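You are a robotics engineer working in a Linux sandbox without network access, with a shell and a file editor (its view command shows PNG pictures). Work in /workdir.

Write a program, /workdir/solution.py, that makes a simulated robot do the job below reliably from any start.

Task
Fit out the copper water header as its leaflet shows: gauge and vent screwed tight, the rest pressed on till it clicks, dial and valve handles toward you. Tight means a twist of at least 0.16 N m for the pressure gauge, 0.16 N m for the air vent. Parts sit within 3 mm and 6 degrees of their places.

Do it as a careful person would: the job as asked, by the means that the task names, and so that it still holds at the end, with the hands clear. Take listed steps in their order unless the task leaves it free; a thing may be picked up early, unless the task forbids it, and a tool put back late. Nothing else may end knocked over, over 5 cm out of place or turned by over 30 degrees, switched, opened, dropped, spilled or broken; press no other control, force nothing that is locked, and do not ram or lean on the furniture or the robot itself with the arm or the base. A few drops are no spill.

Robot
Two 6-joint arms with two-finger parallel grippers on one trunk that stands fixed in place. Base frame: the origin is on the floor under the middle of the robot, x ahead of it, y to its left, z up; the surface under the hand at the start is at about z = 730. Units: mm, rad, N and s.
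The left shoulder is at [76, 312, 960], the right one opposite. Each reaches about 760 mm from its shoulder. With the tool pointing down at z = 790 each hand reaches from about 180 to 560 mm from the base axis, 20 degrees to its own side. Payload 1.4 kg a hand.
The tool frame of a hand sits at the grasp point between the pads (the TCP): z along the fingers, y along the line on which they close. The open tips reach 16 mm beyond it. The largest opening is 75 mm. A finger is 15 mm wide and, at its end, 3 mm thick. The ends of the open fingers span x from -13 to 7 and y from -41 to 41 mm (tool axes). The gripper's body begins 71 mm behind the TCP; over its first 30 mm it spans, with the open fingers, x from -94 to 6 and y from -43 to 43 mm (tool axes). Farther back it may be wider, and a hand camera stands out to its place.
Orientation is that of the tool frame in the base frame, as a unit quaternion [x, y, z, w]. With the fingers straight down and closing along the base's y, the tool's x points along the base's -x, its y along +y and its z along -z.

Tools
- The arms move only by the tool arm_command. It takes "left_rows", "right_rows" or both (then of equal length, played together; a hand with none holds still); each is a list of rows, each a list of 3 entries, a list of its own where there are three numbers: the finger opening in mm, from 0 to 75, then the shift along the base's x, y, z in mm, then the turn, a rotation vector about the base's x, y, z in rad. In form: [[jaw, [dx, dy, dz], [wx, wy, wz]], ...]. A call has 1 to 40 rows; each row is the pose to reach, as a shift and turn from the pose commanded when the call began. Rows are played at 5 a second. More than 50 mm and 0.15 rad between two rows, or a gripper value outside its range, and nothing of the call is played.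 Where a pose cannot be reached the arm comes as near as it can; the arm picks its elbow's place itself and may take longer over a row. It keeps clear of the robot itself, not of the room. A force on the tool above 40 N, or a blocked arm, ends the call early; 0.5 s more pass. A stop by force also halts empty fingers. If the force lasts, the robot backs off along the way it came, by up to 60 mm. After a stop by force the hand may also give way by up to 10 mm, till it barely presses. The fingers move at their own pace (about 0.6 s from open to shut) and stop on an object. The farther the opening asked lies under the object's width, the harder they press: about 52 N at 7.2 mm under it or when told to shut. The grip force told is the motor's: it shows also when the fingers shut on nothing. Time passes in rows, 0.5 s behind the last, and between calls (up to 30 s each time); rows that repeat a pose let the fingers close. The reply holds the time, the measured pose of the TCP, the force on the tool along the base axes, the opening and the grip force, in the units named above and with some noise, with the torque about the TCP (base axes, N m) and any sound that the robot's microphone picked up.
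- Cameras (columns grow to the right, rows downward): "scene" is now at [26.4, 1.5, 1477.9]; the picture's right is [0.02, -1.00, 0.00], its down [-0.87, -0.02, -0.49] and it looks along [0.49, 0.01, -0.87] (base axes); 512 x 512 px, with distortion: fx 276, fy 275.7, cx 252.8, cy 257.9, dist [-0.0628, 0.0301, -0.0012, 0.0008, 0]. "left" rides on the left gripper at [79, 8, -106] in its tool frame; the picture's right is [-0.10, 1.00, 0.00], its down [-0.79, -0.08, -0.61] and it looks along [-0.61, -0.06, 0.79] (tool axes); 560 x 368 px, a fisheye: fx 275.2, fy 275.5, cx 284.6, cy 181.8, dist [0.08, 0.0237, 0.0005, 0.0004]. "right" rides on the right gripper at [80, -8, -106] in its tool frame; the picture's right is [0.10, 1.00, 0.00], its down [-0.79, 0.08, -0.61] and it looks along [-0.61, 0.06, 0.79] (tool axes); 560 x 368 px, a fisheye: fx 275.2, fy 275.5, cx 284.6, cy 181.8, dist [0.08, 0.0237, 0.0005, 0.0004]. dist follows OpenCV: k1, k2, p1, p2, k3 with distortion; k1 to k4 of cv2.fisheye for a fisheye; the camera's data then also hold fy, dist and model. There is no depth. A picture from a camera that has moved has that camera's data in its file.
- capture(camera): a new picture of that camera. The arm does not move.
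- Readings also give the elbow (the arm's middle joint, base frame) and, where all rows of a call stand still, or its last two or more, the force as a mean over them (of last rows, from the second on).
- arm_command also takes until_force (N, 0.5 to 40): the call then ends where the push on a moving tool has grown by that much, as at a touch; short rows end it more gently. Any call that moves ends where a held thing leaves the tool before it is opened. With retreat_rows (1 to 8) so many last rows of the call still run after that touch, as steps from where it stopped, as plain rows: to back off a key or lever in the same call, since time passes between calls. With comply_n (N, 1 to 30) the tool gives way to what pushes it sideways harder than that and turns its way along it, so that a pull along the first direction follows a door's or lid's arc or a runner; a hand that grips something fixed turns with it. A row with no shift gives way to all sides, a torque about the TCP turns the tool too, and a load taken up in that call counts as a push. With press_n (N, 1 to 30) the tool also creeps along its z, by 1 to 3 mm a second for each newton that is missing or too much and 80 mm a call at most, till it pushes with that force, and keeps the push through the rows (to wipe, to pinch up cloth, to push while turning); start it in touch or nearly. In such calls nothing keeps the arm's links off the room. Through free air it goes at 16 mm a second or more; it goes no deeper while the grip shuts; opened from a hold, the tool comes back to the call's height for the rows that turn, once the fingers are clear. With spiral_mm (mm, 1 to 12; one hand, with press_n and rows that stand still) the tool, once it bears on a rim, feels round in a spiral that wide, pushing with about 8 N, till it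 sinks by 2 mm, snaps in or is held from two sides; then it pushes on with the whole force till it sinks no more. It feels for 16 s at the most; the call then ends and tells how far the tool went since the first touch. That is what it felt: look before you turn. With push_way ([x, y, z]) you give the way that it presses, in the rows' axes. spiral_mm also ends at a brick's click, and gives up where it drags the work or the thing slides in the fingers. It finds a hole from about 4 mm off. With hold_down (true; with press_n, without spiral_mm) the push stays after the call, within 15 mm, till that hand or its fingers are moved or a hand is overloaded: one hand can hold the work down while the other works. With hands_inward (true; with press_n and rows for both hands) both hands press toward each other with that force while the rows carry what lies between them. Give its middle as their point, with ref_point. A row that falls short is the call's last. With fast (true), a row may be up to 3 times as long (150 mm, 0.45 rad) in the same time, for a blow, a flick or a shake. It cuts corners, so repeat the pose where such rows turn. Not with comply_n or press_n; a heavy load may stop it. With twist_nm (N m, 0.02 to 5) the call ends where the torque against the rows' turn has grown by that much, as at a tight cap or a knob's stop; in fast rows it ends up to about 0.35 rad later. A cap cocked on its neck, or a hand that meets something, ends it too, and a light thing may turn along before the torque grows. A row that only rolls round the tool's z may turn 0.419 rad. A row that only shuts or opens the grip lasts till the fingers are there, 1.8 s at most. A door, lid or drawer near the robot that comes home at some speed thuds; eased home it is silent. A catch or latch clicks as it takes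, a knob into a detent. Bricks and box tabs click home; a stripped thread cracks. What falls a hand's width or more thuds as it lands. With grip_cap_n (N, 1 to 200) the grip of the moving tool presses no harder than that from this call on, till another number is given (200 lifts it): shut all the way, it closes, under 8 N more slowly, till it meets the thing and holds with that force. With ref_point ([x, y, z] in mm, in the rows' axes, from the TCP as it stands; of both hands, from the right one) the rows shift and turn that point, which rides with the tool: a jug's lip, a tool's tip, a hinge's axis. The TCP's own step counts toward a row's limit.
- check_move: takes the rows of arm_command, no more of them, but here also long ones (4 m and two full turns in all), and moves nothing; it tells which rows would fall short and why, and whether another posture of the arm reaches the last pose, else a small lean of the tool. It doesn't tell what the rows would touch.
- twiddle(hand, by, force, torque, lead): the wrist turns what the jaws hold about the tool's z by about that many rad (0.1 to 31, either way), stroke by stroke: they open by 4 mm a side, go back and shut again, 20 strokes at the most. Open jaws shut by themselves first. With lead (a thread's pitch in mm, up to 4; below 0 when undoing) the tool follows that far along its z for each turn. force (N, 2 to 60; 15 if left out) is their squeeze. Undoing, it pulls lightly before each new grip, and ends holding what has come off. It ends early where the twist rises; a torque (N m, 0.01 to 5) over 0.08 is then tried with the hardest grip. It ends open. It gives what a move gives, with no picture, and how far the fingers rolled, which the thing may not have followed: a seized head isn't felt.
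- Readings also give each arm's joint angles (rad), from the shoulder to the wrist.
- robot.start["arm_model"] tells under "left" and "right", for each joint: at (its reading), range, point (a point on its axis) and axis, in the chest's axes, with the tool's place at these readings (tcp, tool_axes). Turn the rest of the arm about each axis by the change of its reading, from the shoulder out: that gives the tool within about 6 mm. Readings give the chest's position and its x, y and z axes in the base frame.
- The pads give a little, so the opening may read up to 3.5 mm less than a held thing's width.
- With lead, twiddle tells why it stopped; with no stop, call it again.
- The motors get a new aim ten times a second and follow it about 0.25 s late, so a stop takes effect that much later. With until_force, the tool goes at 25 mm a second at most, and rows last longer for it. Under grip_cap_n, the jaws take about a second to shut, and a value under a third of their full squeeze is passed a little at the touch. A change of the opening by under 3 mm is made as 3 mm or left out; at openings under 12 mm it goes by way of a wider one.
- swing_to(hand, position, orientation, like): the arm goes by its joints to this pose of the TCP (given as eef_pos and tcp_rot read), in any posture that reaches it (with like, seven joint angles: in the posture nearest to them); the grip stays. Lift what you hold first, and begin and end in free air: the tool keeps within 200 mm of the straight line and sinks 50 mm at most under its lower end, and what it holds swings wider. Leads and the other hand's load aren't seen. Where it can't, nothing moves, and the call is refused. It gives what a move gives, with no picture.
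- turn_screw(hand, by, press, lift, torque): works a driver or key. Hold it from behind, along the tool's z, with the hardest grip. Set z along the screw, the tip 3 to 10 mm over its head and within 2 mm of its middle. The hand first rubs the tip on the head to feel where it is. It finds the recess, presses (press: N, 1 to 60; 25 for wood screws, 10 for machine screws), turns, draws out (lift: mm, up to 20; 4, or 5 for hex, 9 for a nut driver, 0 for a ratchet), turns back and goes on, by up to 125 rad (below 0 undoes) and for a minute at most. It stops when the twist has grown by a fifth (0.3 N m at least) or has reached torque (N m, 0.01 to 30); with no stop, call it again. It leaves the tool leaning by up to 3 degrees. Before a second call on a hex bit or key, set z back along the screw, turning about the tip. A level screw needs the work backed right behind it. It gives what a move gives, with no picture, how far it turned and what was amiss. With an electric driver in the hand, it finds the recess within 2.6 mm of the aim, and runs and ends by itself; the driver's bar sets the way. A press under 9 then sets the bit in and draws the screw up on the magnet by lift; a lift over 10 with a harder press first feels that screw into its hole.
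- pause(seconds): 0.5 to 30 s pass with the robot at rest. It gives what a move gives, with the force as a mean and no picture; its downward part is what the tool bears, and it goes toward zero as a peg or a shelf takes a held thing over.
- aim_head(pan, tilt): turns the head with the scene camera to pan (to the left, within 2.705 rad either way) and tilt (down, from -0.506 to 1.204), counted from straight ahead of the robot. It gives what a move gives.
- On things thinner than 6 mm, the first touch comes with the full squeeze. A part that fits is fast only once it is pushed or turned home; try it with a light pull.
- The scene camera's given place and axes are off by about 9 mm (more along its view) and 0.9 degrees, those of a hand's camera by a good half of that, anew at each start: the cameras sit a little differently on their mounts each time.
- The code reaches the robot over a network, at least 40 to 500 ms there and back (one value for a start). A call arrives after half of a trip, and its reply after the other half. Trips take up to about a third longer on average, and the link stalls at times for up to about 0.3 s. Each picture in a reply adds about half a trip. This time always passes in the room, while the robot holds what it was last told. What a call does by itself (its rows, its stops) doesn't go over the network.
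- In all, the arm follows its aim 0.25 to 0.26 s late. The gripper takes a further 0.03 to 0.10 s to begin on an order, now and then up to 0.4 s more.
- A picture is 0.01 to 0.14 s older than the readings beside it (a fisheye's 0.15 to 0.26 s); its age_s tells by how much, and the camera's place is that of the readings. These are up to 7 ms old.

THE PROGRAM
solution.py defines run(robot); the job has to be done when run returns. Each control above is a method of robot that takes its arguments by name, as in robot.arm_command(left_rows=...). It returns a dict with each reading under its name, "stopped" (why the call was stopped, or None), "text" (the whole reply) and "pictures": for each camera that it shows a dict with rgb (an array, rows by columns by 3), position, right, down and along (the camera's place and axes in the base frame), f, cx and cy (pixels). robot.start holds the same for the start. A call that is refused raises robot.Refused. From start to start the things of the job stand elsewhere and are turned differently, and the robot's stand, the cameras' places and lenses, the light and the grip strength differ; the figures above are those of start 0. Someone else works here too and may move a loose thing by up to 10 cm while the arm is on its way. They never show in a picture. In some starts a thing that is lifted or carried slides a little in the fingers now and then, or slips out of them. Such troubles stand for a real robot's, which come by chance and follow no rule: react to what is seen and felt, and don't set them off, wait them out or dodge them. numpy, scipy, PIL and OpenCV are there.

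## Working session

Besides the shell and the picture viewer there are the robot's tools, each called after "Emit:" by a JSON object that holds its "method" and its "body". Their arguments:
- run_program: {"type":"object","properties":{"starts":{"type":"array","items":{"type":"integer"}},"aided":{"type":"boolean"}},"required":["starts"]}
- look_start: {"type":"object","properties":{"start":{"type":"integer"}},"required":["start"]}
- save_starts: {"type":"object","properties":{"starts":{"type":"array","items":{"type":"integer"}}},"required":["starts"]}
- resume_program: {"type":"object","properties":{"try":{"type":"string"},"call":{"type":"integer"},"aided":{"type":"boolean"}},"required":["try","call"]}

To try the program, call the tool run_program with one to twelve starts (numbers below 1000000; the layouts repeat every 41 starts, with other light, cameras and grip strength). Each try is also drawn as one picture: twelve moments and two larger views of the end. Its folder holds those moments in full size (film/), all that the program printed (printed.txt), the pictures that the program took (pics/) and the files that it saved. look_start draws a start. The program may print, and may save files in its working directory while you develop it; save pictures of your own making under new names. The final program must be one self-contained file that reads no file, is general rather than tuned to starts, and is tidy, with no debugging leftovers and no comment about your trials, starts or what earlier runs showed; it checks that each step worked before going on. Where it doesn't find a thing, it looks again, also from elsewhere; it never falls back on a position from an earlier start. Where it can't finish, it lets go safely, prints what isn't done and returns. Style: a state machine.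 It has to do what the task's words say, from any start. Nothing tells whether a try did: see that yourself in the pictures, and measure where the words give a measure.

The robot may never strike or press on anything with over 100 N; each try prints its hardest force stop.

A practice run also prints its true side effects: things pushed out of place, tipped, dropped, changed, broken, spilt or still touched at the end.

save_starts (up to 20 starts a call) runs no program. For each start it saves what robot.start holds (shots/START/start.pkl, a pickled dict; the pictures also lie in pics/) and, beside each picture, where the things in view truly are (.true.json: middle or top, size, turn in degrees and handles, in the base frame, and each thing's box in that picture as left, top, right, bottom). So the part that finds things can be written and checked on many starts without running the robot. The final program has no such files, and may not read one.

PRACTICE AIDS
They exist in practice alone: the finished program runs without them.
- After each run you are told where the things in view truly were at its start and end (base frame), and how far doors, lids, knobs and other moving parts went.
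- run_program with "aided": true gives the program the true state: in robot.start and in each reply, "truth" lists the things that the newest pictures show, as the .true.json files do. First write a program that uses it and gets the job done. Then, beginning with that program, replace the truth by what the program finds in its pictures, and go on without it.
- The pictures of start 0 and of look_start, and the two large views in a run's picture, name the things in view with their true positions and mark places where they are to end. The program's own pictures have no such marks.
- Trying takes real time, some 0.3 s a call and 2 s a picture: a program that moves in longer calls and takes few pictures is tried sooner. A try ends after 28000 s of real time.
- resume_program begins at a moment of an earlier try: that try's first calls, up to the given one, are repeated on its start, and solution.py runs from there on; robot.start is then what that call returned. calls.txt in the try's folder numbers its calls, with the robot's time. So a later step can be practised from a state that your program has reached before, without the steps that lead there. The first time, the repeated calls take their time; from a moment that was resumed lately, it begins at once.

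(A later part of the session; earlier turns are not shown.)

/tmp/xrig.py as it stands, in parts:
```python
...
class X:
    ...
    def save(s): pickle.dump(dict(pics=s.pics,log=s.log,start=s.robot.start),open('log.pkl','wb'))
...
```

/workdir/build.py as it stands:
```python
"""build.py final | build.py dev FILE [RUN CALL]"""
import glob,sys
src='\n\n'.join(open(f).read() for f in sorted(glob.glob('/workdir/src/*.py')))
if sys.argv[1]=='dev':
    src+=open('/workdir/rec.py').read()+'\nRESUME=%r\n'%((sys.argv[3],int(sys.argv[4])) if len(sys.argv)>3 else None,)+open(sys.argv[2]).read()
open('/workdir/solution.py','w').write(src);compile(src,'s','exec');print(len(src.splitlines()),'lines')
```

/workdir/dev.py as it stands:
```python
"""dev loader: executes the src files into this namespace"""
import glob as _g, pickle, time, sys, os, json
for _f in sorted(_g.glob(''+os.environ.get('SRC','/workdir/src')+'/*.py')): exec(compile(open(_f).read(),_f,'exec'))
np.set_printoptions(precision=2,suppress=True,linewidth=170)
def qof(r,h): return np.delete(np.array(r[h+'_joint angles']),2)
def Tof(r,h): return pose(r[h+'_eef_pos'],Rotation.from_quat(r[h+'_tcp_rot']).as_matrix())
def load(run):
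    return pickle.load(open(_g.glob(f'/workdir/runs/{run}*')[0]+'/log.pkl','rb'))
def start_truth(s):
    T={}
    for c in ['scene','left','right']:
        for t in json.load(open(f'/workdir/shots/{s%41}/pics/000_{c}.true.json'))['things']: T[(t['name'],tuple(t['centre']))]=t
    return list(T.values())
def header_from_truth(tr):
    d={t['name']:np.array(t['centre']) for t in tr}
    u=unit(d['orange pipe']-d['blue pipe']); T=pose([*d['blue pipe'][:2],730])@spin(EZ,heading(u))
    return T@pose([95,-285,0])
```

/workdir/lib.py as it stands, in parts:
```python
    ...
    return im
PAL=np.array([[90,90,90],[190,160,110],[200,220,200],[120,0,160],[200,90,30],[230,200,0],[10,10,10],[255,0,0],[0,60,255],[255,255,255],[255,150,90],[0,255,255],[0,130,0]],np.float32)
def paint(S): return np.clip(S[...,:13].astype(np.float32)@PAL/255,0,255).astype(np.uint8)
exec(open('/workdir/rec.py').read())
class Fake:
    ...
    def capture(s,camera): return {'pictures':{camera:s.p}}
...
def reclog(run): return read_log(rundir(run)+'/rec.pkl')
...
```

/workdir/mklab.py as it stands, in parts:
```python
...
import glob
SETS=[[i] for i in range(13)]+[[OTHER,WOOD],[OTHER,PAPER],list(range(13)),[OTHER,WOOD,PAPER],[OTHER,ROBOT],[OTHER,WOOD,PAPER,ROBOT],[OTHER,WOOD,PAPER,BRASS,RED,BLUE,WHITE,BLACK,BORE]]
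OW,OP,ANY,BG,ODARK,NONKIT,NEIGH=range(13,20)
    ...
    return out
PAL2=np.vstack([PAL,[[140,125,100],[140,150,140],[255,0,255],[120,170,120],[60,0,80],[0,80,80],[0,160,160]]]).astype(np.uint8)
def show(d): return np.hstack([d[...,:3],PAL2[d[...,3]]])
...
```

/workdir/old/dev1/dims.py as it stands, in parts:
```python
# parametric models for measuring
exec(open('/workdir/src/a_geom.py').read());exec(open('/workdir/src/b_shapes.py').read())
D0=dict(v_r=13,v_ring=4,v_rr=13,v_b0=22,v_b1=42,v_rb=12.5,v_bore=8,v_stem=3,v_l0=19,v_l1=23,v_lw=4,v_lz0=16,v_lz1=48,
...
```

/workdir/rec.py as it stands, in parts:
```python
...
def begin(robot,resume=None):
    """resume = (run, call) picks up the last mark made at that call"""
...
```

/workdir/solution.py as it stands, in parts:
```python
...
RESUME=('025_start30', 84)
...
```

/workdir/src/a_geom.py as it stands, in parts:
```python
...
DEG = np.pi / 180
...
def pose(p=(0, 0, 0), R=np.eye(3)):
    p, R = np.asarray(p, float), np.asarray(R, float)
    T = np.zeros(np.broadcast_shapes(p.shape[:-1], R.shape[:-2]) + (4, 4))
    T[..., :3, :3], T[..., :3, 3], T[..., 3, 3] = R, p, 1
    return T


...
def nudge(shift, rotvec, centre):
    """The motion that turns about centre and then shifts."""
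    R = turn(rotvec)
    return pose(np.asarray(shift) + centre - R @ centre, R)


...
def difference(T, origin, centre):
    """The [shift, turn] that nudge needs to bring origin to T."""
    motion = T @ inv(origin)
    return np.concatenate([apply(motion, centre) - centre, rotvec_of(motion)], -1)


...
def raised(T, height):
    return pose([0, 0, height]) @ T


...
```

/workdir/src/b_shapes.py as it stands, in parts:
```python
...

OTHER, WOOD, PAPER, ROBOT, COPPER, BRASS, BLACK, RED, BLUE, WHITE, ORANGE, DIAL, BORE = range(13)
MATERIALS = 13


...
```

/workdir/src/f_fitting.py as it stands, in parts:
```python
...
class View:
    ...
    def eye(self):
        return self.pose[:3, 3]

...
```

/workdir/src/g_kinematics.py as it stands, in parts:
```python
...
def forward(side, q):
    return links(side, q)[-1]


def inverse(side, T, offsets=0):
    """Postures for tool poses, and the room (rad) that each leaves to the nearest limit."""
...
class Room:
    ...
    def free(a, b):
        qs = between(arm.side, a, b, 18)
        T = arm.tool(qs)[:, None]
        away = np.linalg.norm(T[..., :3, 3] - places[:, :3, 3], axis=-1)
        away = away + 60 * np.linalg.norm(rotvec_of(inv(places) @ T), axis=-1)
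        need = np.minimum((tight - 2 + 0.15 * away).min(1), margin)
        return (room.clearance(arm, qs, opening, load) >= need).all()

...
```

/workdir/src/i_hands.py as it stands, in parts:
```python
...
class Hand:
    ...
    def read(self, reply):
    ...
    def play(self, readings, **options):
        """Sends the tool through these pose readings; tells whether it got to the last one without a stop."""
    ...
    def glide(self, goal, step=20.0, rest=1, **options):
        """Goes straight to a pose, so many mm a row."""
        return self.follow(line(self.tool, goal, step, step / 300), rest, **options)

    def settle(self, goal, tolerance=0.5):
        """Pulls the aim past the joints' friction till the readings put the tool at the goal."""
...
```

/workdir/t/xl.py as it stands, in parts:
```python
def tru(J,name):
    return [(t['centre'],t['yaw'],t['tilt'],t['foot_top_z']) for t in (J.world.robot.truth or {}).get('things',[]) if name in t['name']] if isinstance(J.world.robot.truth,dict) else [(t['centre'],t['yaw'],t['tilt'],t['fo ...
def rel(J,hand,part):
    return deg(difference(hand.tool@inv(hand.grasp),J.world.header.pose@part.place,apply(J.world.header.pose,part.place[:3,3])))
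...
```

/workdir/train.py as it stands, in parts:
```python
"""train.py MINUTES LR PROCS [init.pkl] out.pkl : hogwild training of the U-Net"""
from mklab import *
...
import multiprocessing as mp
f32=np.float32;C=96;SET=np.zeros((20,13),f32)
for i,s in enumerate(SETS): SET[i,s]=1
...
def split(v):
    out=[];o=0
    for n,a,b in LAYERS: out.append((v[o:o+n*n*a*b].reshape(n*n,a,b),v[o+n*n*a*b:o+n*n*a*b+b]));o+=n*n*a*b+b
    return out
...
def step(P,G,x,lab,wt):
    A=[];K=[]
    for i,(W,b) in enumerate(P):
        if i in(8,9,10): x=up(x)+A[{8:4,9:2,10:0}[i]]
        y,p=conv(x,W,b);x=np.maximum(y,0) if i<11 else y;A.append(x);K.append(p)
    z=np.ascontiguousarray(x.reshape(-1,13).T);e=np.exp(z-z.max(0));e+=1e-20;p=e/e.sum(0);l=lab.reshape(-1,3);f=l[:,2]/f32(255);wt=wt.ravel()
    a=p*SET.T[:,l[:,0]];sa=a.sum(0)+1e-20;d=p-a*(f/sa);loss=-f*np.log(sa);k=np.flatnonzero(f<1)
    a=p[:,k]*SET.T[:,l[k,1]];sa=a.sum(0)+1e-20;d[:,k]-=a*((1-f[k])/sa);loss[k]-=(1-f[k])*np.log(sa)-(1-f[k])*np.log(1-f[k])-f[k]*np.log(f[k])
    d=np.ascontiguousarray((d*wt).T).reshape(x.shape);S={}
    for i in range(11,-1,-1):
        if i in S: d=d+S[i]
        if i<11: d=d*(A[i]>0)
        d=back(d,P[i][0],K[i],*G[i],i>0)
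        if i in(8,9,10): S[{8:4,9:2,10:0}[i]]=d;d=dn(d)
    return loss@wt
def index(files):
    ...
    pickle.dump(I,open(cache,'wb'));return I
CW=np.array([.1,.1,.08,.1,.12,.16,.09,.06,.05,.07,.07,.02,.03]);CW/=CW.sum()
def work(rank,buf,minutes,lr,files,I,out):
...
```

Emit:
{"method": "resume_program", "body": {"try": "025_start30", "call": 84, "aided": true}}

```text
start 30: the program ran to its end; ended at 328 s after 55 calls; force stops 0; side effects: wm gauge is still touched; picture: runs/031_start30/film.png
truly, at the start (base frame, mm): red valve middle [294.0, 123.0, 741.0], turned -156.0 degrees; red pipe middle [415.0, 215.0, 781.0], turned 90.0 degrees; blue valve middle [522.0, -61.0, 741.0], turned 4.0 degrees; blue pipe middle [315.0, 215.0, 781.0], turned 90.0 degrees; white valve middle [511.0, -193.0, 741.0], turned -126.0 degrees; white pipe middle [365.0, 215.0, 781.0], turned 90.0 degrees; orange valve middle [305.0, -81.0, 741.0], turned 72.0 degrees; orange pipe middle [465.0, 215.0, 781.0], turned 90.0 degrees; stop cap middle [501.0, 38.0, 745.0], turned 157.0 degrees; stop cap middle [303.0, -293.0, 745.0], turned -104.0 degrees; pressure gauge middle [274.0, -171.0, 741.0], turned -58.0 degrees; air vent middle [327.0, -231.0, 746.0], turned 177.0 degrees; thumb nut middle [305.0, 335.0, 737.0], turned 90.0 degrees; thumb nut middle [375.0, 335.0, 737.0], turned 90.0 degrees; red crank middle [485.0, 328.0, 745.0], turned -90.0 degrees
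truly, at the end (base frame, mm): red valve middle [294.0, 123.0, 741.0], turned -156.0 degrees; red pipe middle [415.0, 215.0, 781.0], turned 90.0 degrees; blue valve middle [522.0, -61.0, 741.0], turned 4.0 degrees; blue pipe middle [315.0, 215.0, 781.0], turned 90.0 degrees; white valve middle [511.0, -193.0, 741.0], turned -126.0 degrees; white pipe middle [365.0, 215.0, 781.0], turned 90.0 degrees; orange valve middle [305.0, -81.0, 741.0], turned 72.0 degrees; orange pipe middle [465.0, 215.0, 781.0], turned 90.0 degrees; stop cap middle [501.0, 38.0, 745.0], turned 157.0 degrees; stop cap middle [303.0, -293.0, 745.0], turned -104.0 degrees; pressure gauge middle [410.0, 120.0, 823.0], turned -21.0 degrees; air vent middle [327.0, -231.0, 746.0], turned 177.0 degrees; thumb nut middle [375.0, 335.0, 737.0], turned 90.0 degrees; red crank middle [485.0, 328.0, 745.0], turned -90.0 degrees; thumb nut middle [305.0, 335.0, 737.0], turned 90.0 degrees; leaflet middle [705.0, 2.0, 863.0], turned -88.0 degrees
[ 0.24  0.72 -2.19] [] [([410.0, 120.0, 828.0], -18.0, 0, [791.0, 866.0])]
0 True None z 848.1 [ 0.9 -7.6  9.8] [-0.24  0.29  0.02] [] [([410.0, 120.0, 828.0], -120.0, 0, [790.0, 865.0])]
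1 True None z 845.5 [2.8 0.3 1.9] [-0.23  0.19  0.05] [] [([410.0, 120.0, 827.0], 69.0, 0, [790.0, 865.0])]
7 True None z 842.3 [ 1.9 -0.1 -0.4] [-0.24 -0.08  0.05] [] [([410.0, 120.0, 823.0], 69.0, 0, [785.0, 860.0])]
8 False stopped in row 19 (left hand): the torque grew by the amount asked; the commanded pose is now the measured one z 841.6 [-0.8  0.1  0.8] [-0.11  0.06  0.02] [] [([410.0, 120.0, 823.0], -21.0, 0, [785.0, 860.0])]
[139] stopped t=327 real=135 cpu=7 pics=5
time_s: 327.3
left_eef_pos: [410.1, 124.2, 845.2]
left_tcp_rot: [0.192, 0.981, 0.006, -0.026]
left_force: [-0.8, 0.1, 0.8]
left_moment: [-0.11, 0.06, 0.02]
left_grip_width: 21.3
left_grasp_force: 49.9
left_joint angles: [0.457, 0.777, 0.0, 1.297, 1.122, 1.569, 0.068]
left_elbow: [244.1, 209.9, 1147.9]
right_eef_pos: [40.2, -542.4, 1018.4]
right_tcp_rot: [0.732, 0.674, -0.071, 0.065]
right_force: [-0.1, 1.1, 0.2]
right_moment: [-0.03, -0.02, 0.02]
right_grip_width: 75.0
right_grasp_force: 0.0
right_joint angles: [-1.653, -0.108, 0.0, 1.759, 1.299, 1.571, 0.0]
right_elbow: [60.9, -291.1, 1222.2]
left joints allow a turn about the tool's z of: [2.094, -1.92]
chest position: [-0.0, -0.1, 960.1]
chest axes: [[1.0, 0.0, 0.0], [0.0, 1.0, 0.0], [0.0, 0.0, 1.0]]
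head pan, tilt: [0.023, 0.949]
stopped in row 19 (left hand): the torque grew by the amount asked; the commanded pose is now the measured one
```

```bash
cd /workdir
cat > t/x4.py <<'E'
exec(open('/workdir/t/xl.py').read())
def run(robot):
    J=begin(robot,RESUME);W=J.world;part=W.parts[0];hand=[h for h in W.hands.values() if h.part][0];G=J.goal
    def T(): W.robot.capture(camera=hand.side);return tru(J,'vent')
    print(T(),rel(J,hand,part))
    for off in ((0,0),(-4.5,0),(-2,2.5),(1,-2)):
        top=pose([*off,0])@raised(G,14)@hand.grasp;hand.glide(top,6);hand.settle(top);print('off',off,T(),rel(J,hand,part))
        A=hand.aim;base=raised(A,-8.5)
        hand.play(np.array([raised(A,-3),raised(A,-6),base,base]));print(' down',hand.force,rel(J,hand,part))
        s=np.sqrt(np.arange(1,37)/36);a=s*3.2*2*np.pi;r=s*5
        hand.play(pose(np.stack([r*np.cos(a),r*np.sin(a),0*a],1))@base)
        print(' spiral',hand.force,rel(J,hand,part),hand.sounds)
        hand.play(np.array([base]*3));print(' back',hand.force,rel(J,hand,part),T())
        hand.play(np.array([raised(base,z) for z in (3,6,9,12,12)]));print(' up',hand.force,rel(J,hand,part),T())
E
./py build.py dev t/x4.py 020_start30 72
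```

```text
2176 lines
```

Emit:
{"method": "resume_program", "body": {"try": "020_start30", "call": 72, "aided": true}}

```text
start 30: the program ran to its end; ended at 199 s after 41 calls; force stops 0; side effects: wm vent is still touched; picture: runs/032_start30/film.png
truly, at the start (base frame, mm): red valve middle [294.0, 123.0, 741.0], turned -156.0 degrees; red pipe middle [415.0, 215.0, 781.0], turned 90.0 degrees; blue valve middle [522.0, -61.0, 741.0], turned 4.0 degrees; blue pipe middle [315.0, 215.0, 781.0], turned 90.0 degrees; white valve middle [511.0, -193.0, 741.0], turned -126.0 degrees; white pipe middle [365.0, 215.0, 781.0], turned 90.0 degrees; orange valve middle [305.0, -81.0, 741.0], turned 72.0 degrees; orange pipe middle [465.0, 215.0, 781.0], turned 90.0 degrees; stop cap middle [501.0, 38.0, 745.0], turned 157.0 degrees; stop cap middle [303.0, -293.0, 745.0], turned -104.0 degrees; pressure gauge middle [274.0, -171.0, 741.0], turned -58.0 degrees; air vent middle [327.0, -231.0, 746.0], turned 177.0 degrees; thumb nut middle [305.0, 335.0, 737.0], turned 90.0 degrees; thumb nut middle [375.0, 335.0, 737.0], turned 90.0 degrees; red crank middle [485.0, 328.0, 745.0], turned -90.0 degrees
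truly, at the end (base frame, mm): red valve middle [294.0, 123.0, 741.0], turned -156.0 degrees; red pipe middle [415.0, 215.0, 781.0], turned 90.0 degrees; blue valve middle [522.0, -61.0, 741.0], turned 4.0 degrees; blue pipe middle [315.0, 215.0, 781.0], turned 90.0 degrees; white valve middle [511.0, -193.0, 741.0], turned -126.0 degrees; white pipe middle [365.0, 215.0, 781.0], turned 90.0 degrees; orange valve middle [305.0, -81.0, 741.0], turned 72.0 degrees; orange pipe middle [465.0, 215.0, 781.0], turned 90.0 degrees; stop cap middle [501.0, 38.0, 745.0], turned 157.0 degrees; stop cap middle [303.0, -293.0, 745.0], turned -104.0 degrees; pressure gauge middle [243.0, -170.0, 741.0], turned -54.0 degrees; air vent middle [413.0, -263.0, 842.0], turned 136.0 degrees; clear cover middle [270.0, 508.0, 746.0], turned -90.0 degrees; leaflet middle [705.0, 2.0, 863.0], turned -88.0 degrees
[([412.0, -261.0, 835.0], 136.0, 1, [799.0, 872.0])] [  0.37  -0.17  13.7   -0.2   -0.42 146.24]
off (0, 0) [([412.0, -261.0, 836.0], 136.0, 1, [799.0, 872.0])] [ -0.06   0.21  13.94   0.13  -0.07 146.3 ]
 down [-5.9  3.1  7.3] [  0.47  -0.93   9.17  -1.13   0.14 145.57]
 spiral [-4.9 -1.7 -0.8] [ -1.19   0.87   4.83  -0.29   0.08 145.  ] []
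 back [-1.9  3.3 -2.8] [ -1.6   -0.17   4.65  -0.11  -0.1  145.8 ] [([410.0, -260.0, 827.0], 136.0, 0, [791.0, 863.0])]
 up [ 0.  -0.3 -2.6] [ -0.01   2.58  15.65   0.19  -0.39 146.37] [([412.0, -259.0, 838.0], 136.0, 1, [801.0, 874.0])]
off (-4.5, 0) [([408.0, -261.0, 836.0], 136.0, 1, [800.0, 872.0])] [ -4.29   0.05  13.88   0.28   0.2  146.15]
 down [-0.9  0.2  0.8] [ -3.07   1.8    6.56  -0.19  -0.52 146.07]
 spiral [ 1.7 -1.4 -1.3] [ -1.69   3.35   8.12  -0.53   0.26 145.45] []
 back [ 1.5  0.1 -1.1] [ -2.59   1.28   8.52  -0.84  -0.7  145.49] [([409.0, -259.0, 831.0], 135.0, 1, [795.0, 867.0])]
 up [ 0.2 -0.1 -2. ] [ -4.26   0.61  17.09  -0.14  -0.33 145.85] [([407.0, -260.0, 839.0], 136.0, 1, [803.0, 875.0])]
off (-2, 2.5) [([409.0, -258.0, 836.0], 136.0, 1, [800.0, 873.0])] [ -2.21   2.76  14.12   0.39   0.01 146.52]
 down [-0.6  0.1  2.2] [ -1.37   2.3    7.47  -0.64  -0.24 146.04]
 spiral [ 2.3 -2.1 -3.4] [ -2.08   3.27   5.67  -0.12   1.56 145.75] []
 back [ 1.2  0.  -2.3] [ -1.88   1.87   5.49  -0.54  -0.01 145.94] [([410.0, -259.0, 827.0], 136.0, 1, [791.0, 864.0])]
 up [ 0.6  0.2 -3.6] [ -1.39   3.04  17.06  -0.19   0.05 146.31] [([410.0, -258.0, 839.0], 136.0, 1, [802.0, 875.0])]
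off (1, -2) [([413.0, -263.0, 837.0], 136.0, 1, [800.0, 873.0])] [  1.1   -2.43  14.83   0.28   0.08 146.22]
 down [0.1 0.5 2.8] [  2.62  -1.64   9.8   -0.41  -0.42 146.25]
 spiral [ 1.3 -0.2 -2.1] [  5.77   1.24   9.77  -1.15  -0.61 145.9 ] []
 back [ 0.7  0.7 -3. ] [  4.54  -0.79   9.98  -1.04  -1.17 146.11] [([416.0, -261.0, 832.0], 136.0, 1, [796.0, 868.0])]
 up [ 1.4  0.5 -5.4] [  1.16  -2.48  19.31  -0.04  -0.25 146.22] [([413.0, -263.0, 842.0], 136.0, 1, [805.0, 878.0])]
```

```bash
cd /workdir; cat runs/032*/printed.txt | head -12
```

```text
[([412.0, -261.0, 835.0], 136.0, 1, [799.0, 872.0])] [  0.37  -0.17  13.7   -0.2   -0.42 146.24]
off (0, 0) [([412.0, -261.0, 836.0], 136.0, 1, [799.0, 872.0])] [ -0.06   0.21  13.94   0.13  -0.07 146.3 ]
 down [-5.9  3.1  7.3] [  0.47  -0.93   9.17  -1.13   0.14 145.57]
 spiral [-4.9 -1.7 -0.8] [ -1.19   0.87   4.83  -0.29   0.08 145.  ] []
 back [-1.9  3.3 -2.8] [ -1.6   -0.17   4.65  -0.11  -0.1  145.8 ] [([410.0, -260.0, 827.0], 136.0, 0, [791.0, 863.0])]
 up [ 0.  -0.3 -2.6] [ -0.01   2.58  15.65   0.19  -0.39 146.37] [([412.0, -259.0, 838.0], 136.0, 1, [801.0, 874.0])]
off (-4.5, 0) [([408.0, -261.0, 836.0], 136.0, 1, [800.0, 872.0])] [ -4.29   0.05  13.88   0.28   0.2  146.15]
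 down [-0.9  0.2  0.8] [ -3.07   1.8    6.56  -0.19  -0.52 146.07]
 spiral [ 1.7 -1.4 -1.3] [ -1.69   3.35   8.12  -0.53   0.26 145.45] []
 back [ 1.5  0.1 -1.1] [ -2.59   1.28   8.52  -0.84  -0.7  145.49] [([409.0, -259.0, 831.0], 135.0, 1, [795.0, 867.0])]
 up [ 0.2 -0.1 -2. ] [ -4.26   0.61  17.09  -0.14  -0.33 145.85] [([407.0, -260.0, 839.0], 136.0, 1, [803.0, 875.0])]
off (-2, 2.5) [([409.0, -258.0, 836.0], 136.0, 1, [800.0, 873.0])] [ -2.21   2.76  14.12   0.39   0.01 146.52]
```

```bash
cd /workdir; cat > t/x4.py <<'E'
exec(open('/workdir/t/xl.py').read())
def run(robot):
    J=begin(robot,RESUME);W=J.world;part=W.parts[0];hand=[h for h in W.hands.values() if h.part][0];G=pose([-2,.7,0])@J.goal
    def T(): W.robot.capture(camera=hand.side);t=tru(J,'vent')[0];return t[0][0]-410,t[0][1]+260,t[3][0]-730,t[2]
    for method in ('own','built','own2'):
      for k in range(6):
        off=2.6*np.array([np.cos(k*1.05),np.sin(k*1.05)])
        top=pose([*off,0])@raised(G,13)@hand.grasp;hand.glide(top,6);hand.settle(top);t0=T()
        A=hand.aim;base=raised(A,-9.5)
        if method=='built':
            hand.play(np.array([raised(A,-3),raised(A,-4),raised(A,-4)]))
            hand.play(np.array([hand.aim]*3),press_n=8,spiral_mm=5,push_way=[0,0,-1]);txt=[l for l in W.robot.last['text'].split('\n') if 'spiral' in l or 'stopped' in l or 'felt' in l]
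            t1=T();print(method,t0,t1,hand.force,txt);hand.aim=hand.reading
        else:
            n=72;s=np.sqrt(np.arange(1,n+1)/n);a=s*5*2*np.pi;r=s*5.5;z=0*a
            if method=='own2': z=1.5*np.cos(np.arange(n)*np.pi/2)+.5
            hand.play(np.array([raised(A,-3),raised(A,-6),base]+list(pose(np.stack([r*np.cos(a),r*np.sin(a),z],1))@base)+[base]*2))
            print(method,t0,T(),hand.force,rel(J,hand,part)[:3])
        hand.glide(raised(hand.tool,12),3)
E
./py build.py dev t/x4.py 020_start30 72
```

```text
2181 lines
```

Emit:
{"method": "resume_program", "body": {"try": "020_start30", "call": 72, "aided": true}}

```text
start 30: the program ran to its end; ended at 521 s after 130 calls; force stops 1, the hardest at 44 N; side effects: wm vent is still touched; picture: runs/033_start30/film.png
truly, at the start (base frame, mm): red valve middle [294.0, 123.0, 741.0], turned -156.0 degrees; red pipe middle [415.0, 215.0, 781.0], turned 90.0 degrees; blue valve middle [522.0, -61.0, 741.0], turned 4.0 degrees; blue pipe middle [315.0, 215.0, 781.0], turned 90.0 degrees; white valve middle [511.0, -193.0, 741.0], turned -126.0 degrees; white pipe middle [365.0, 215.0, 781.0], turned 90.0 degrees; orange valve middle [305.0, -81.0, 741.0], turned 72.0 degrees; orange pipe middle [465.0, 215.0, 781.0], turned 90.0 degrees; stop cap middle [501.0, 38.0, 745.0], turned 157.0 degrees; stop cap middle [303.0, -293.0, 745.0], turned -104.0 degrees; pressure gauge middle [274.0, -171.0, 741.0], turned -58.0 degrees; air vent middle [327.0, -231.0, 746.0], turned 177.0 degrees; thumb nut middle [305.0, 335.0, 737.0], turned 90.0 degrees; thumb nut middle [375.0, 335.0, 737.0], turned 90.0 degrees; red crank middle [485.0, 328.0, 745.0], turned -90.0 degrees
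truly, at the end (base frame, mm): red valve middle [294.0, 123.0, 741.0], turned -156.0 degrees; red pipe middle [415.0, 215.0, 781.0], turned 90.0 degrees; blue valve middle [522.0, -61.0, 741.0], turned 4.0 degrees; blue pipe middle [315.0, 215.0, 781.0], turned 90.0 degrees; white valve middle [511.0, -193.0, 741.0], turned -126.0 degrees; white pipe middle [365.0, 215.0, 781.0], turned 90.0 degrees; orange valve middle [305.0, -81.0, 741.0], turned 72.0 degrees; orange pipe middle [465.0, 215.0, 781.0], turned 90.0 degrees; stop cap middle [501.0, 38.0, 745.0], turned 157.0 degrees; stop cap middle [303.0, -293.0, 745.0], turned -104.0 degrees; pressure gauge middle [226.0, -163.0, 741.0], turned -64.0 degrees; air vent middle [383.0, -265.0, 810.0], turned 130.0 degrees; clear cover middle [270.0, 508.0, 746.0], turned -90.0 degrees; leaflet middle [705.0, 2.0, 863.0], turned -88.0 degrees
own (3.0, -1.0, 68.0, 1) (3.0, -2.0, 61.0, 8) [ 3.5 -0.8 -1.8] [ 3.3  -0.88  6.77]
own (-1.0, 3.0, 67.0, 9) (2.0, -1.0, 62.0, 8) [ 4.1 -2.   0.2] [2.91 0.21 7.53]
own (-4.0, 3.0, 67.0, 10) (-1.0, 0.0, 63.0, 9) [ 2.5 -0.1 -0.1] [-0.38  1.66  8.69]
own (-6.0, 1.0, 67.0, 10) (0.0, -1.0, 63.0, 9) [ 2.8 -0.3 -0.5] [1.23 0.05 8.6 ]
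own (-3.0, -1.0, 67.0, 10) (1.0, -2.0, 63.0, 9) [3.6 0.5 0.1] [ 1.98 -0.16  8.2 ]
own (-1.0, -1.0, 67.0, 10) (3.0, -3.0, 61.0, 9) [ 2.9 -0.5 -1. ] [ 3.94 -1.37  6.63]
built (-1.0, 0.0, 67.0, 10) (2.0, -1.0, 60.0, 6) [-1.5  1.5  1. ] ['stopped in row 3 (right hand): it sank and bears again, or is held from two sides; the commanded pose is now the measured one']
built (-1.0, 2.0, 72.0, 8) (7.0, 1.0, 64.0, 5) [-2.9  1.5  7.9] []
built (-4.0, 3.0, 63.0, 11) (0.0, 0.0, 62.0, 11) [0.3 1.  9.8] []
built (-17.0, -5.0, 54.0, 17) (-34.0, 2.0, 7.0, 19) [-3.   1.2 10.4] ['stopped in row 3 (right hand): the force on the tool passed its limit at 44 N (the readings are from after the stop); the commanded pose is now the measured one']
built (-4.0, -1.0, 72.0, 13) (6.0, 4.0, 64.0, 9) [-5.6  1.3 10.4] []
built (-1.0, 3.0, 62.0, 16) (6.0, 1.0, 63.0, 14) [1.4 0.7 8.6] []
own2 (-11.0, -3.0, 55.0, 20) (-14.0, -3.0, 43.0, 28) [-0.6  0.1 -2. ] [-16.66  -6.18 -15.05]
own2 (-15.0, 4.0, 52.0, 28) (-15.0, 3.0, 44.0, 28) [ 2.1 -0.3 -2.8] [-17.97   0.68 -14.13]
own2 (-18.0, 5.0, 51.0, 28) (-18.0, 3.0, 43.0, 28) [ 1.2  0.1 -3.6] [-20.46   0.71 -15.43]
own2 (-19.0, 2.0, 52.0, 28) (-18.0, 1.0, 43.0, 28) [ 1.5 -0.2 -2.6] [-20.28  -0.91 -14.52]
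own2 (-18.0, -1.0, 53.0, 28) (-18.0, -2.0, 43.0, 28) [ 0.7  0.2 -2.8] [-20.74  -3.78 -14.92]
own2 (-15.0, 0.0, 53.0, 28) (-15.0, -4.0, 43.0, 28) [ 1.5  0.5 -2. ] [-17.58  -5.88 -14.46]
```

```bash
cd /workdir; cat runs/033*/printed.txt | head -12
```

```text
own (3.0, -1.0, 68.0, 1) (3.0, -2.0, 61.0, 8) [ 3.5 -0.8 -1.8] [ 3.3  -0.88  6.77]
own (-1.0, 3.0, 67.0, 9) (2.0, -1.0, 62.0, 8) [ 4.1 -2.   0.2] [2.91 0.21 7.53]
own (-4.0, 3.0, 67.0, 10) (-1.0, 0.0, 63.0, 9) [ 2.5 -0.1 -0.1] [-0.38  1.66  8.69]
own (-6.0, 1.0, 67.0, 10) (0.0, -1.0, 63.0, 9) [ 2.8 -0.3 -0.5] [1.23 0.05 8.6 ]
own (-3.0, -1.0, 67.0, 10) (1.0, -2.0, 63.0, 9) [3.6 0.5 0.1] [ 1.98 -0.16  8.2 ]
own (-1.0, -1.0, 67.0, 10) (3.0, -3.0, 61.0, 9) [ 2.9 -0.5 -1. ] [ 3.94 -1.37  6.63]
built (-1.0, 0.0, 67.0, 10) (2.0, -1.0, 60.0, 6) [-1.5  1.5  1. ] ['stopped in row 3 (right hand): it sank and bears again, or is held from two sides; the commanded pose is now the measured one']
built (-1.0, 2.0, 72.0, 8) (7.0, 1.0, 64.0, 5) [-2.9  1.5  7.9] []
built (-4.0, 3.0, 63.0, 11) (0.0, 0.0, 62.0, 11) [0.3 1.  9.8] []
built (-17.0, -5.0, 54.0, 17) (-34.0, 2.0, 7.0, 19) [-3.   1.2 10.4] ['stopped in row 3 (right hand): the force on the tool passed its limit at 44 N (the readings are from after the stop); the commanded pose is now the measured one']
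built (-4.0, -1.0, 72.0, 13) (6.0, 4.0, 64.0, 9) [-5.6  1.3 10.4] []
built (-1.0, 3.0, 62.0, 16) (6.0, 1.0, 63.0, 14) [1.4 0.7 8.6] []
```

```bash
cd /workdir
sed -i 's/^    if ns and k\[.n.\] not in ns or/    if k["view"] is None and k["side"]!="scene" or ns and k["n"] not in ns or/' lv.py
./py lv.py 029 2 1.3 134-142
cat > t/k.py <<'E'
from lib import *
X=[]
for run in ('017','018','019','021','023','027','028','029','031','032'):
    try: L=reclog(run)
    except Exception as e: continue
    aim={}
    for e in L:
        if e.get('call')=='arm_command':
            r=e['reply'];s='left' if 'left_rows' in e['args'] else 'right';ax=forward(s,np.delete(r[s+'_joint angles'],2))[:3,:3];T=pose(r[s+'_eef_pos'],ax)
            if r['stopped'] or 'press_n' in e['args']: aim[s]=None if 'press_n' in e['args'] else T;continue
            if aim.get(s) is None: continue
            row=e['args'][s+'_rows'][-1];aim[s]=nudge(row[1],row[2],aim[s][:3,3])@aim[s]
            q=inverse(s,T)[0];qa=inverse(s,aim[s])[0];J=np.stack([difference(forward(s,q+1e-5*d),T,T[:3,3])/1e-5 for d in np.eye(6)],1)
            w=np.r_[np.array(r.get(s+'_mean force',r[s+'_force']))/1000,r[s+'_moment']];X.append(np.r_[qa-q,-J.T@w])
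        elif 'mark' in e:
            for s,h in e['world']['hands'].items(): aim[s]=h['rest']['aim']
X=np.array(X);print(len(X))
for j in range(6):
    d,t=X[:,j],X[:,6+j];k=np.abs(d)<.15;A=np.stack([d[k],np.ones(k.sum())],1);c=np.linalg.lstsq(A,t[k],rcond=None)[0];print(j,'K',c,'res',(t[k]-A@c).std(),'sd tau',t[k].std(),'max',np.abs(t[k]).max(),'lag pct deg',np.percentile(d[k],[10,50,90])/DEG)
E
./py t/k.py
```

```text
118
0 K [ 5.45 -0.17] res 0.4867118088435336 sd tau 0.48736262464078095 max 1.6857742298325418 lag pct deg [-0.58 -0.03  0.09]
1 K [108.78   1.03] res 1.6708003085535807 sd tau 1.9184512193432837 max 8.672915673662667 lag pct deg [-0.75 -0.08  0.46]
2 K [28.91  0.5 ] res 1.3145757695693023 sd tau 1.3532862220820898 max 4.485550595500046 lag pct deg [-0.67  0.31  1.  ]
3 K [4.96 0.1 ] res 0.4983184543919823 sd tau 0.5037036313623433 max 1.416449842834825 lag pct deg [-0.92 -0.21  1.31]
4 K [4.52 0.01] res 0.12455238095595086 sd tau 0.12938365868569365 max 0.4702779267339556 lag pct deg [-0.75 -0.    0.38]
5 K [7.79 0.01] res 0.10085187666338188 sd tau 0.22462916569206753 max 0.7251169516770132 lag pct deg [-0.44  0.04  3.31]
```

View /workdir/v/a.png

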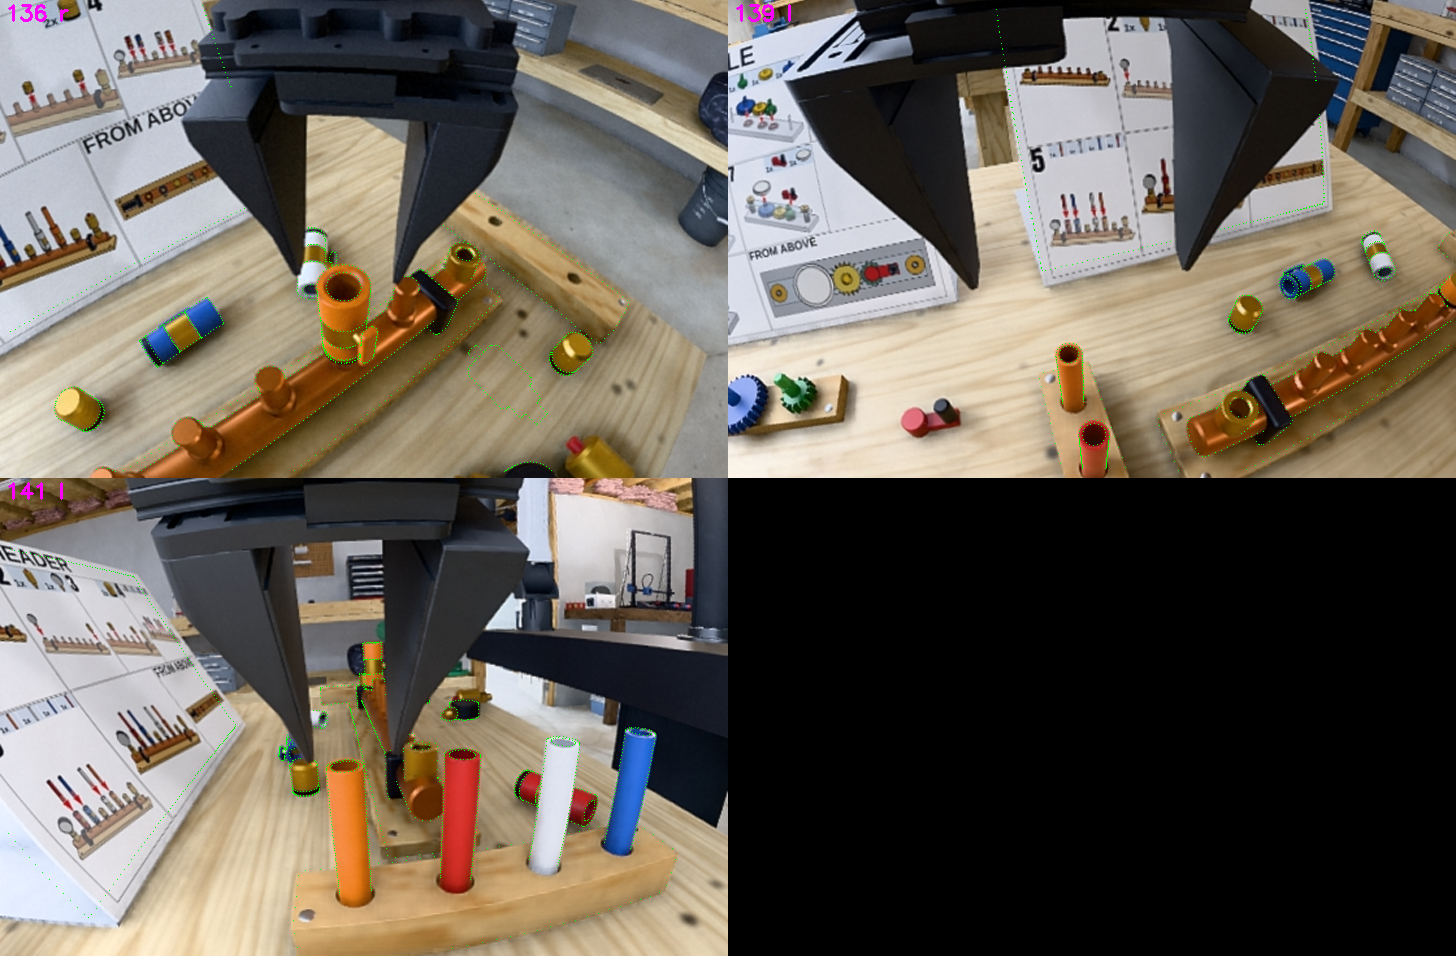

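```bash
cd /workdir; cat >> t/k.py <<'E'
print(np.round(np.hstack([X[:,:6]/DEG,X[:,6:]])[np.argsort(-np.abs(X[:,7]))[:22]],2))
E
./py t/k.py | tail -22
```

```text
[[ 0.09  1.03  1.   -1.    0.05 -0.04 -0.14  8.67  4.49  0.33  0.13 -0.03]
 [-0.03  1.17  1.   -0.91 -0.02 -0.14  0.24  8.41  4.19  0.05 -0.   -0.  ]
 [ 0.02  0.91  0.81 -0.69  0.01 -0.1   0.64  8.07  4.37  0.51 -0.12  0.  ]
 [ 0.06  0.31  1.55 -1.23  0.04 -0.06 -0.11  7.26  4.21  0.7   0.08 -0.02]
 [-0.12  0.92  1.24 -2.27 -0.   -0.    0.65  7.    4.2  -0.34  0.05  0.04]
 [-0.01  0.8   1.05 -1.97 -0.   -0.01  0.42  6.09  4.21  0.23  0.1  -0.05]
 [ 0.03  0.31  1.2  -0.88  0.01 -0.09  0.15  5.35  3.38  0.76 -0.03  0.02]
 [-0.05  0.46  1.06 -1.74  0.    0.07  0.16  5.23  3.3  -0.12  0.21 -0.  ]
 [ 0.02  0.14  1.02 -0.6   0.01 -0.1   0.02  4.09  2.92  0.92  0.01  0.03]
 [ 0.01  0.45  0.8  -1.37  0.    0.01  0.04  4.08  2.94  0.22  0.19 -0.07]
 [-0.05  0.16  0.96 -1.34  0.    0.06  0.33  2.91  1.9  -0.01  0.05 -0.01]
 [-0.09  0.25 -0.22 -0.06 -0.08 -1.31 -0.21 -2.41 -2.84 -1.16  0.02  0.05]
 [ 0.05  0.11  0.75 -0.34  0.03 -0.08 -0.29  2.26  1.46  0.35  0.1  -0.05]
 [ 0.03  0.39 -0.16 -0.44  1.45  0.11  0.67  1.99  1.14 -0.2   0.47  0.01]
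 [-0.11 -0.57  0.58 -0.1  -0.04  0.42 -0.23  1.95  2.19  0.65 -0.12  0.05]
 [ 0.05  0.03  0.67 -0.92  0.    0.05 -0.09  1.86  0.92 -0.3   0.13  0.06]
 [ 0.09  0.1   0.48 -0.7  -0.   -0.03 -0.21  1.83  1.41  0.17  0.2  -0.06]
 [ 0.11 -0.33  0.24  0.28  0.08  0.42 -0.32  1.54  1.77  0.45 -0.16 -0.08]
 [-0.36 -0.63  0.76 -0.27  0.25  4.13 -0.72  1.39  2.16  1.08 -0.06  0.71]
 [-0.01 -0.55  0.6  -0.02 -0.04  0.3  -0.54  1.38  1.79  0.59 -0.16 -0.11]
 [ 0.04  0.02  0.41 -0.54  0.    0.04  0.05  1.29  1.14  0.31  0.06 -0.08]
 [-0.07 -0.27  0.15  0.79  0.38  5.06 -1.38  1.25  1.67  0.62 -0.11  0.73]]
```

```bash
cd /workdir; cp -r src old/src_a; python3 - <<'E'
s=open('src/b_shapes.py').read()
s=s.replace('''OTHER, WOOD, PAPER, ROBOT, COPPER, BRASS, BLACK, RED, BLUE, WHITE, ORANGE, DIAL, BORE = range(13)
MATERIALS = 13
''','''OTHER, WOOD, PAPER, ROBOT, COPPER, BRASS, BLACK, RED, BLUE, WHITE, BORE = range(11)
ORANGE, DIAL, MATERIALS = COPPER, WHITE, 11  # Look-alikes count as one material.
''')
open('src/b_shapes.py','w').write(s)
s=open('mklab.py').read()
s=s.replace("SETS=[[i] for i in range(13)]+[[OTHER,WOOD],[OTHER,PAPER],list(range(13))","SETS=[[i] for i in range(11)]+[[COPPER],[WHITE],[OTHER,WOOD],[OTHER,PAPER],list(range(11))")
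s=s.replace("PAL2=np.vstack([PAL,","PAL2=np.vstack([PAL,[[255,150,90],[0,255,255]],")
open('mklab.py','w').write(s)
s=open('lib.py').read()
s=s.replace("[255,255,255],[255,150,90],[0,255,255],[0,130,0]]","[255,255,255],[0,130,0]]").replace("S[...,:13]","S[...,:11]")
open('lib.py','w').write(s)
s=open('train.py').read()
s=s.replace("SET=np.zeros((20,13),f32)","SET=np.zeros((20,11),f32)").replace("x.reshape(-1,13)","x.reshape(-1,11)")
s=s.replace("CW=np.array([.1,.1,.08,.1,.12,.16,.09,.06,.05,.07,.07,.02,.03])","CW=np.array([.1,.1,.08,.1,.1,.17,.1,.06,.05,.08,.03,.06,.02])")
open('train.py','w').write(s)
E
cat > t/cv.py <<'E'
from train import *
lut=np.arange(256,dtype=np.uint8);lut[10:13]=11,12,10
for f in glob.glob('data/*.npy'):
    d=np.load(f);d[...,3:5]=lut[d[...,3:5]];np.save(f,d)
os.remove('data/index.pkl')
v=pickle.load(open('net1.pkl','rb'));W=v[-221:-13].reshape(16,13);b=v[-13:];M=np.zeros((13,11),f32)
for i,j in enumerate([0,1,2,3,4,5,6,7,8,9,4,9,10]): M[i,j]=1
M/=M.sum(0);b2=b@M;b2[[4,9]]+=1
pickle.dump(np.concatenate([v[:-221],(W@M).ravel(),b2]).astype(f32),open('net1m.pkl','wb'))
E
cat dev.py | head -20; ./py t/cv.py && ./py train.py 8 0.0007 2 net1m.pkl net2.pkl && cat exp.py && ./py exp.py net2.pkl; cat train1.txt | tail -3
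```

```text
"""dev loader: executes the src files into this namespace"""
import glob as _g, pickle, time, sys, os, json
for _f in sorted(_g.glob(''+os.environ.get('SRC','/workdir/src')+'/*.py')): exec(compile(open(_f).read(),_f,'exec'))
np.set_printoptions(precision=2,suppress=True,linewidth=170)
def qof(r,h): return np.delete(np.array(r[h+'_joint angles']),2)
def Tof(r,h): return pose(r[h+'_eef_pos'],Rotation.from_quat(r[h+'_tcp_rot']).as_matrix())
def load(run):
    return pickle.load(open(_g.glob(f'/workdir/runs/{run}*')[0]+'/log.pkl','rb'))
def start_truth(s):
    T={}
    for c in ['scene','left','right']:
        for t in json.load(open(f'/workdir/shots/{s%41}/pics/000_{c}.true.json'))['things']: T[(t['name'],tuple(t['centre']))]=t
    return list(T.values())
def header_from_truth(tr):
    d={t['name']:np.array(t['centre']) for t in tr}
    u=unit(d['orange pipe']-d['blue pipe']); T=pose([*d['blue pipe'][:2],730])@spin(EZ,heading(u))
    return T@pose([95,-285,0])
53167 507
748 0.25 0.3385
1556 0.50 0.3308
2525 0.75 0.3107
import sys;sys.path.insert(0,'/workdir')
import train,pickle;train.export(pickle.load(open(sys.argv[1],'rb')))
13166 0.85 0.3667
13978 0.90 0.3542
14882 0.95 0.3354
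```

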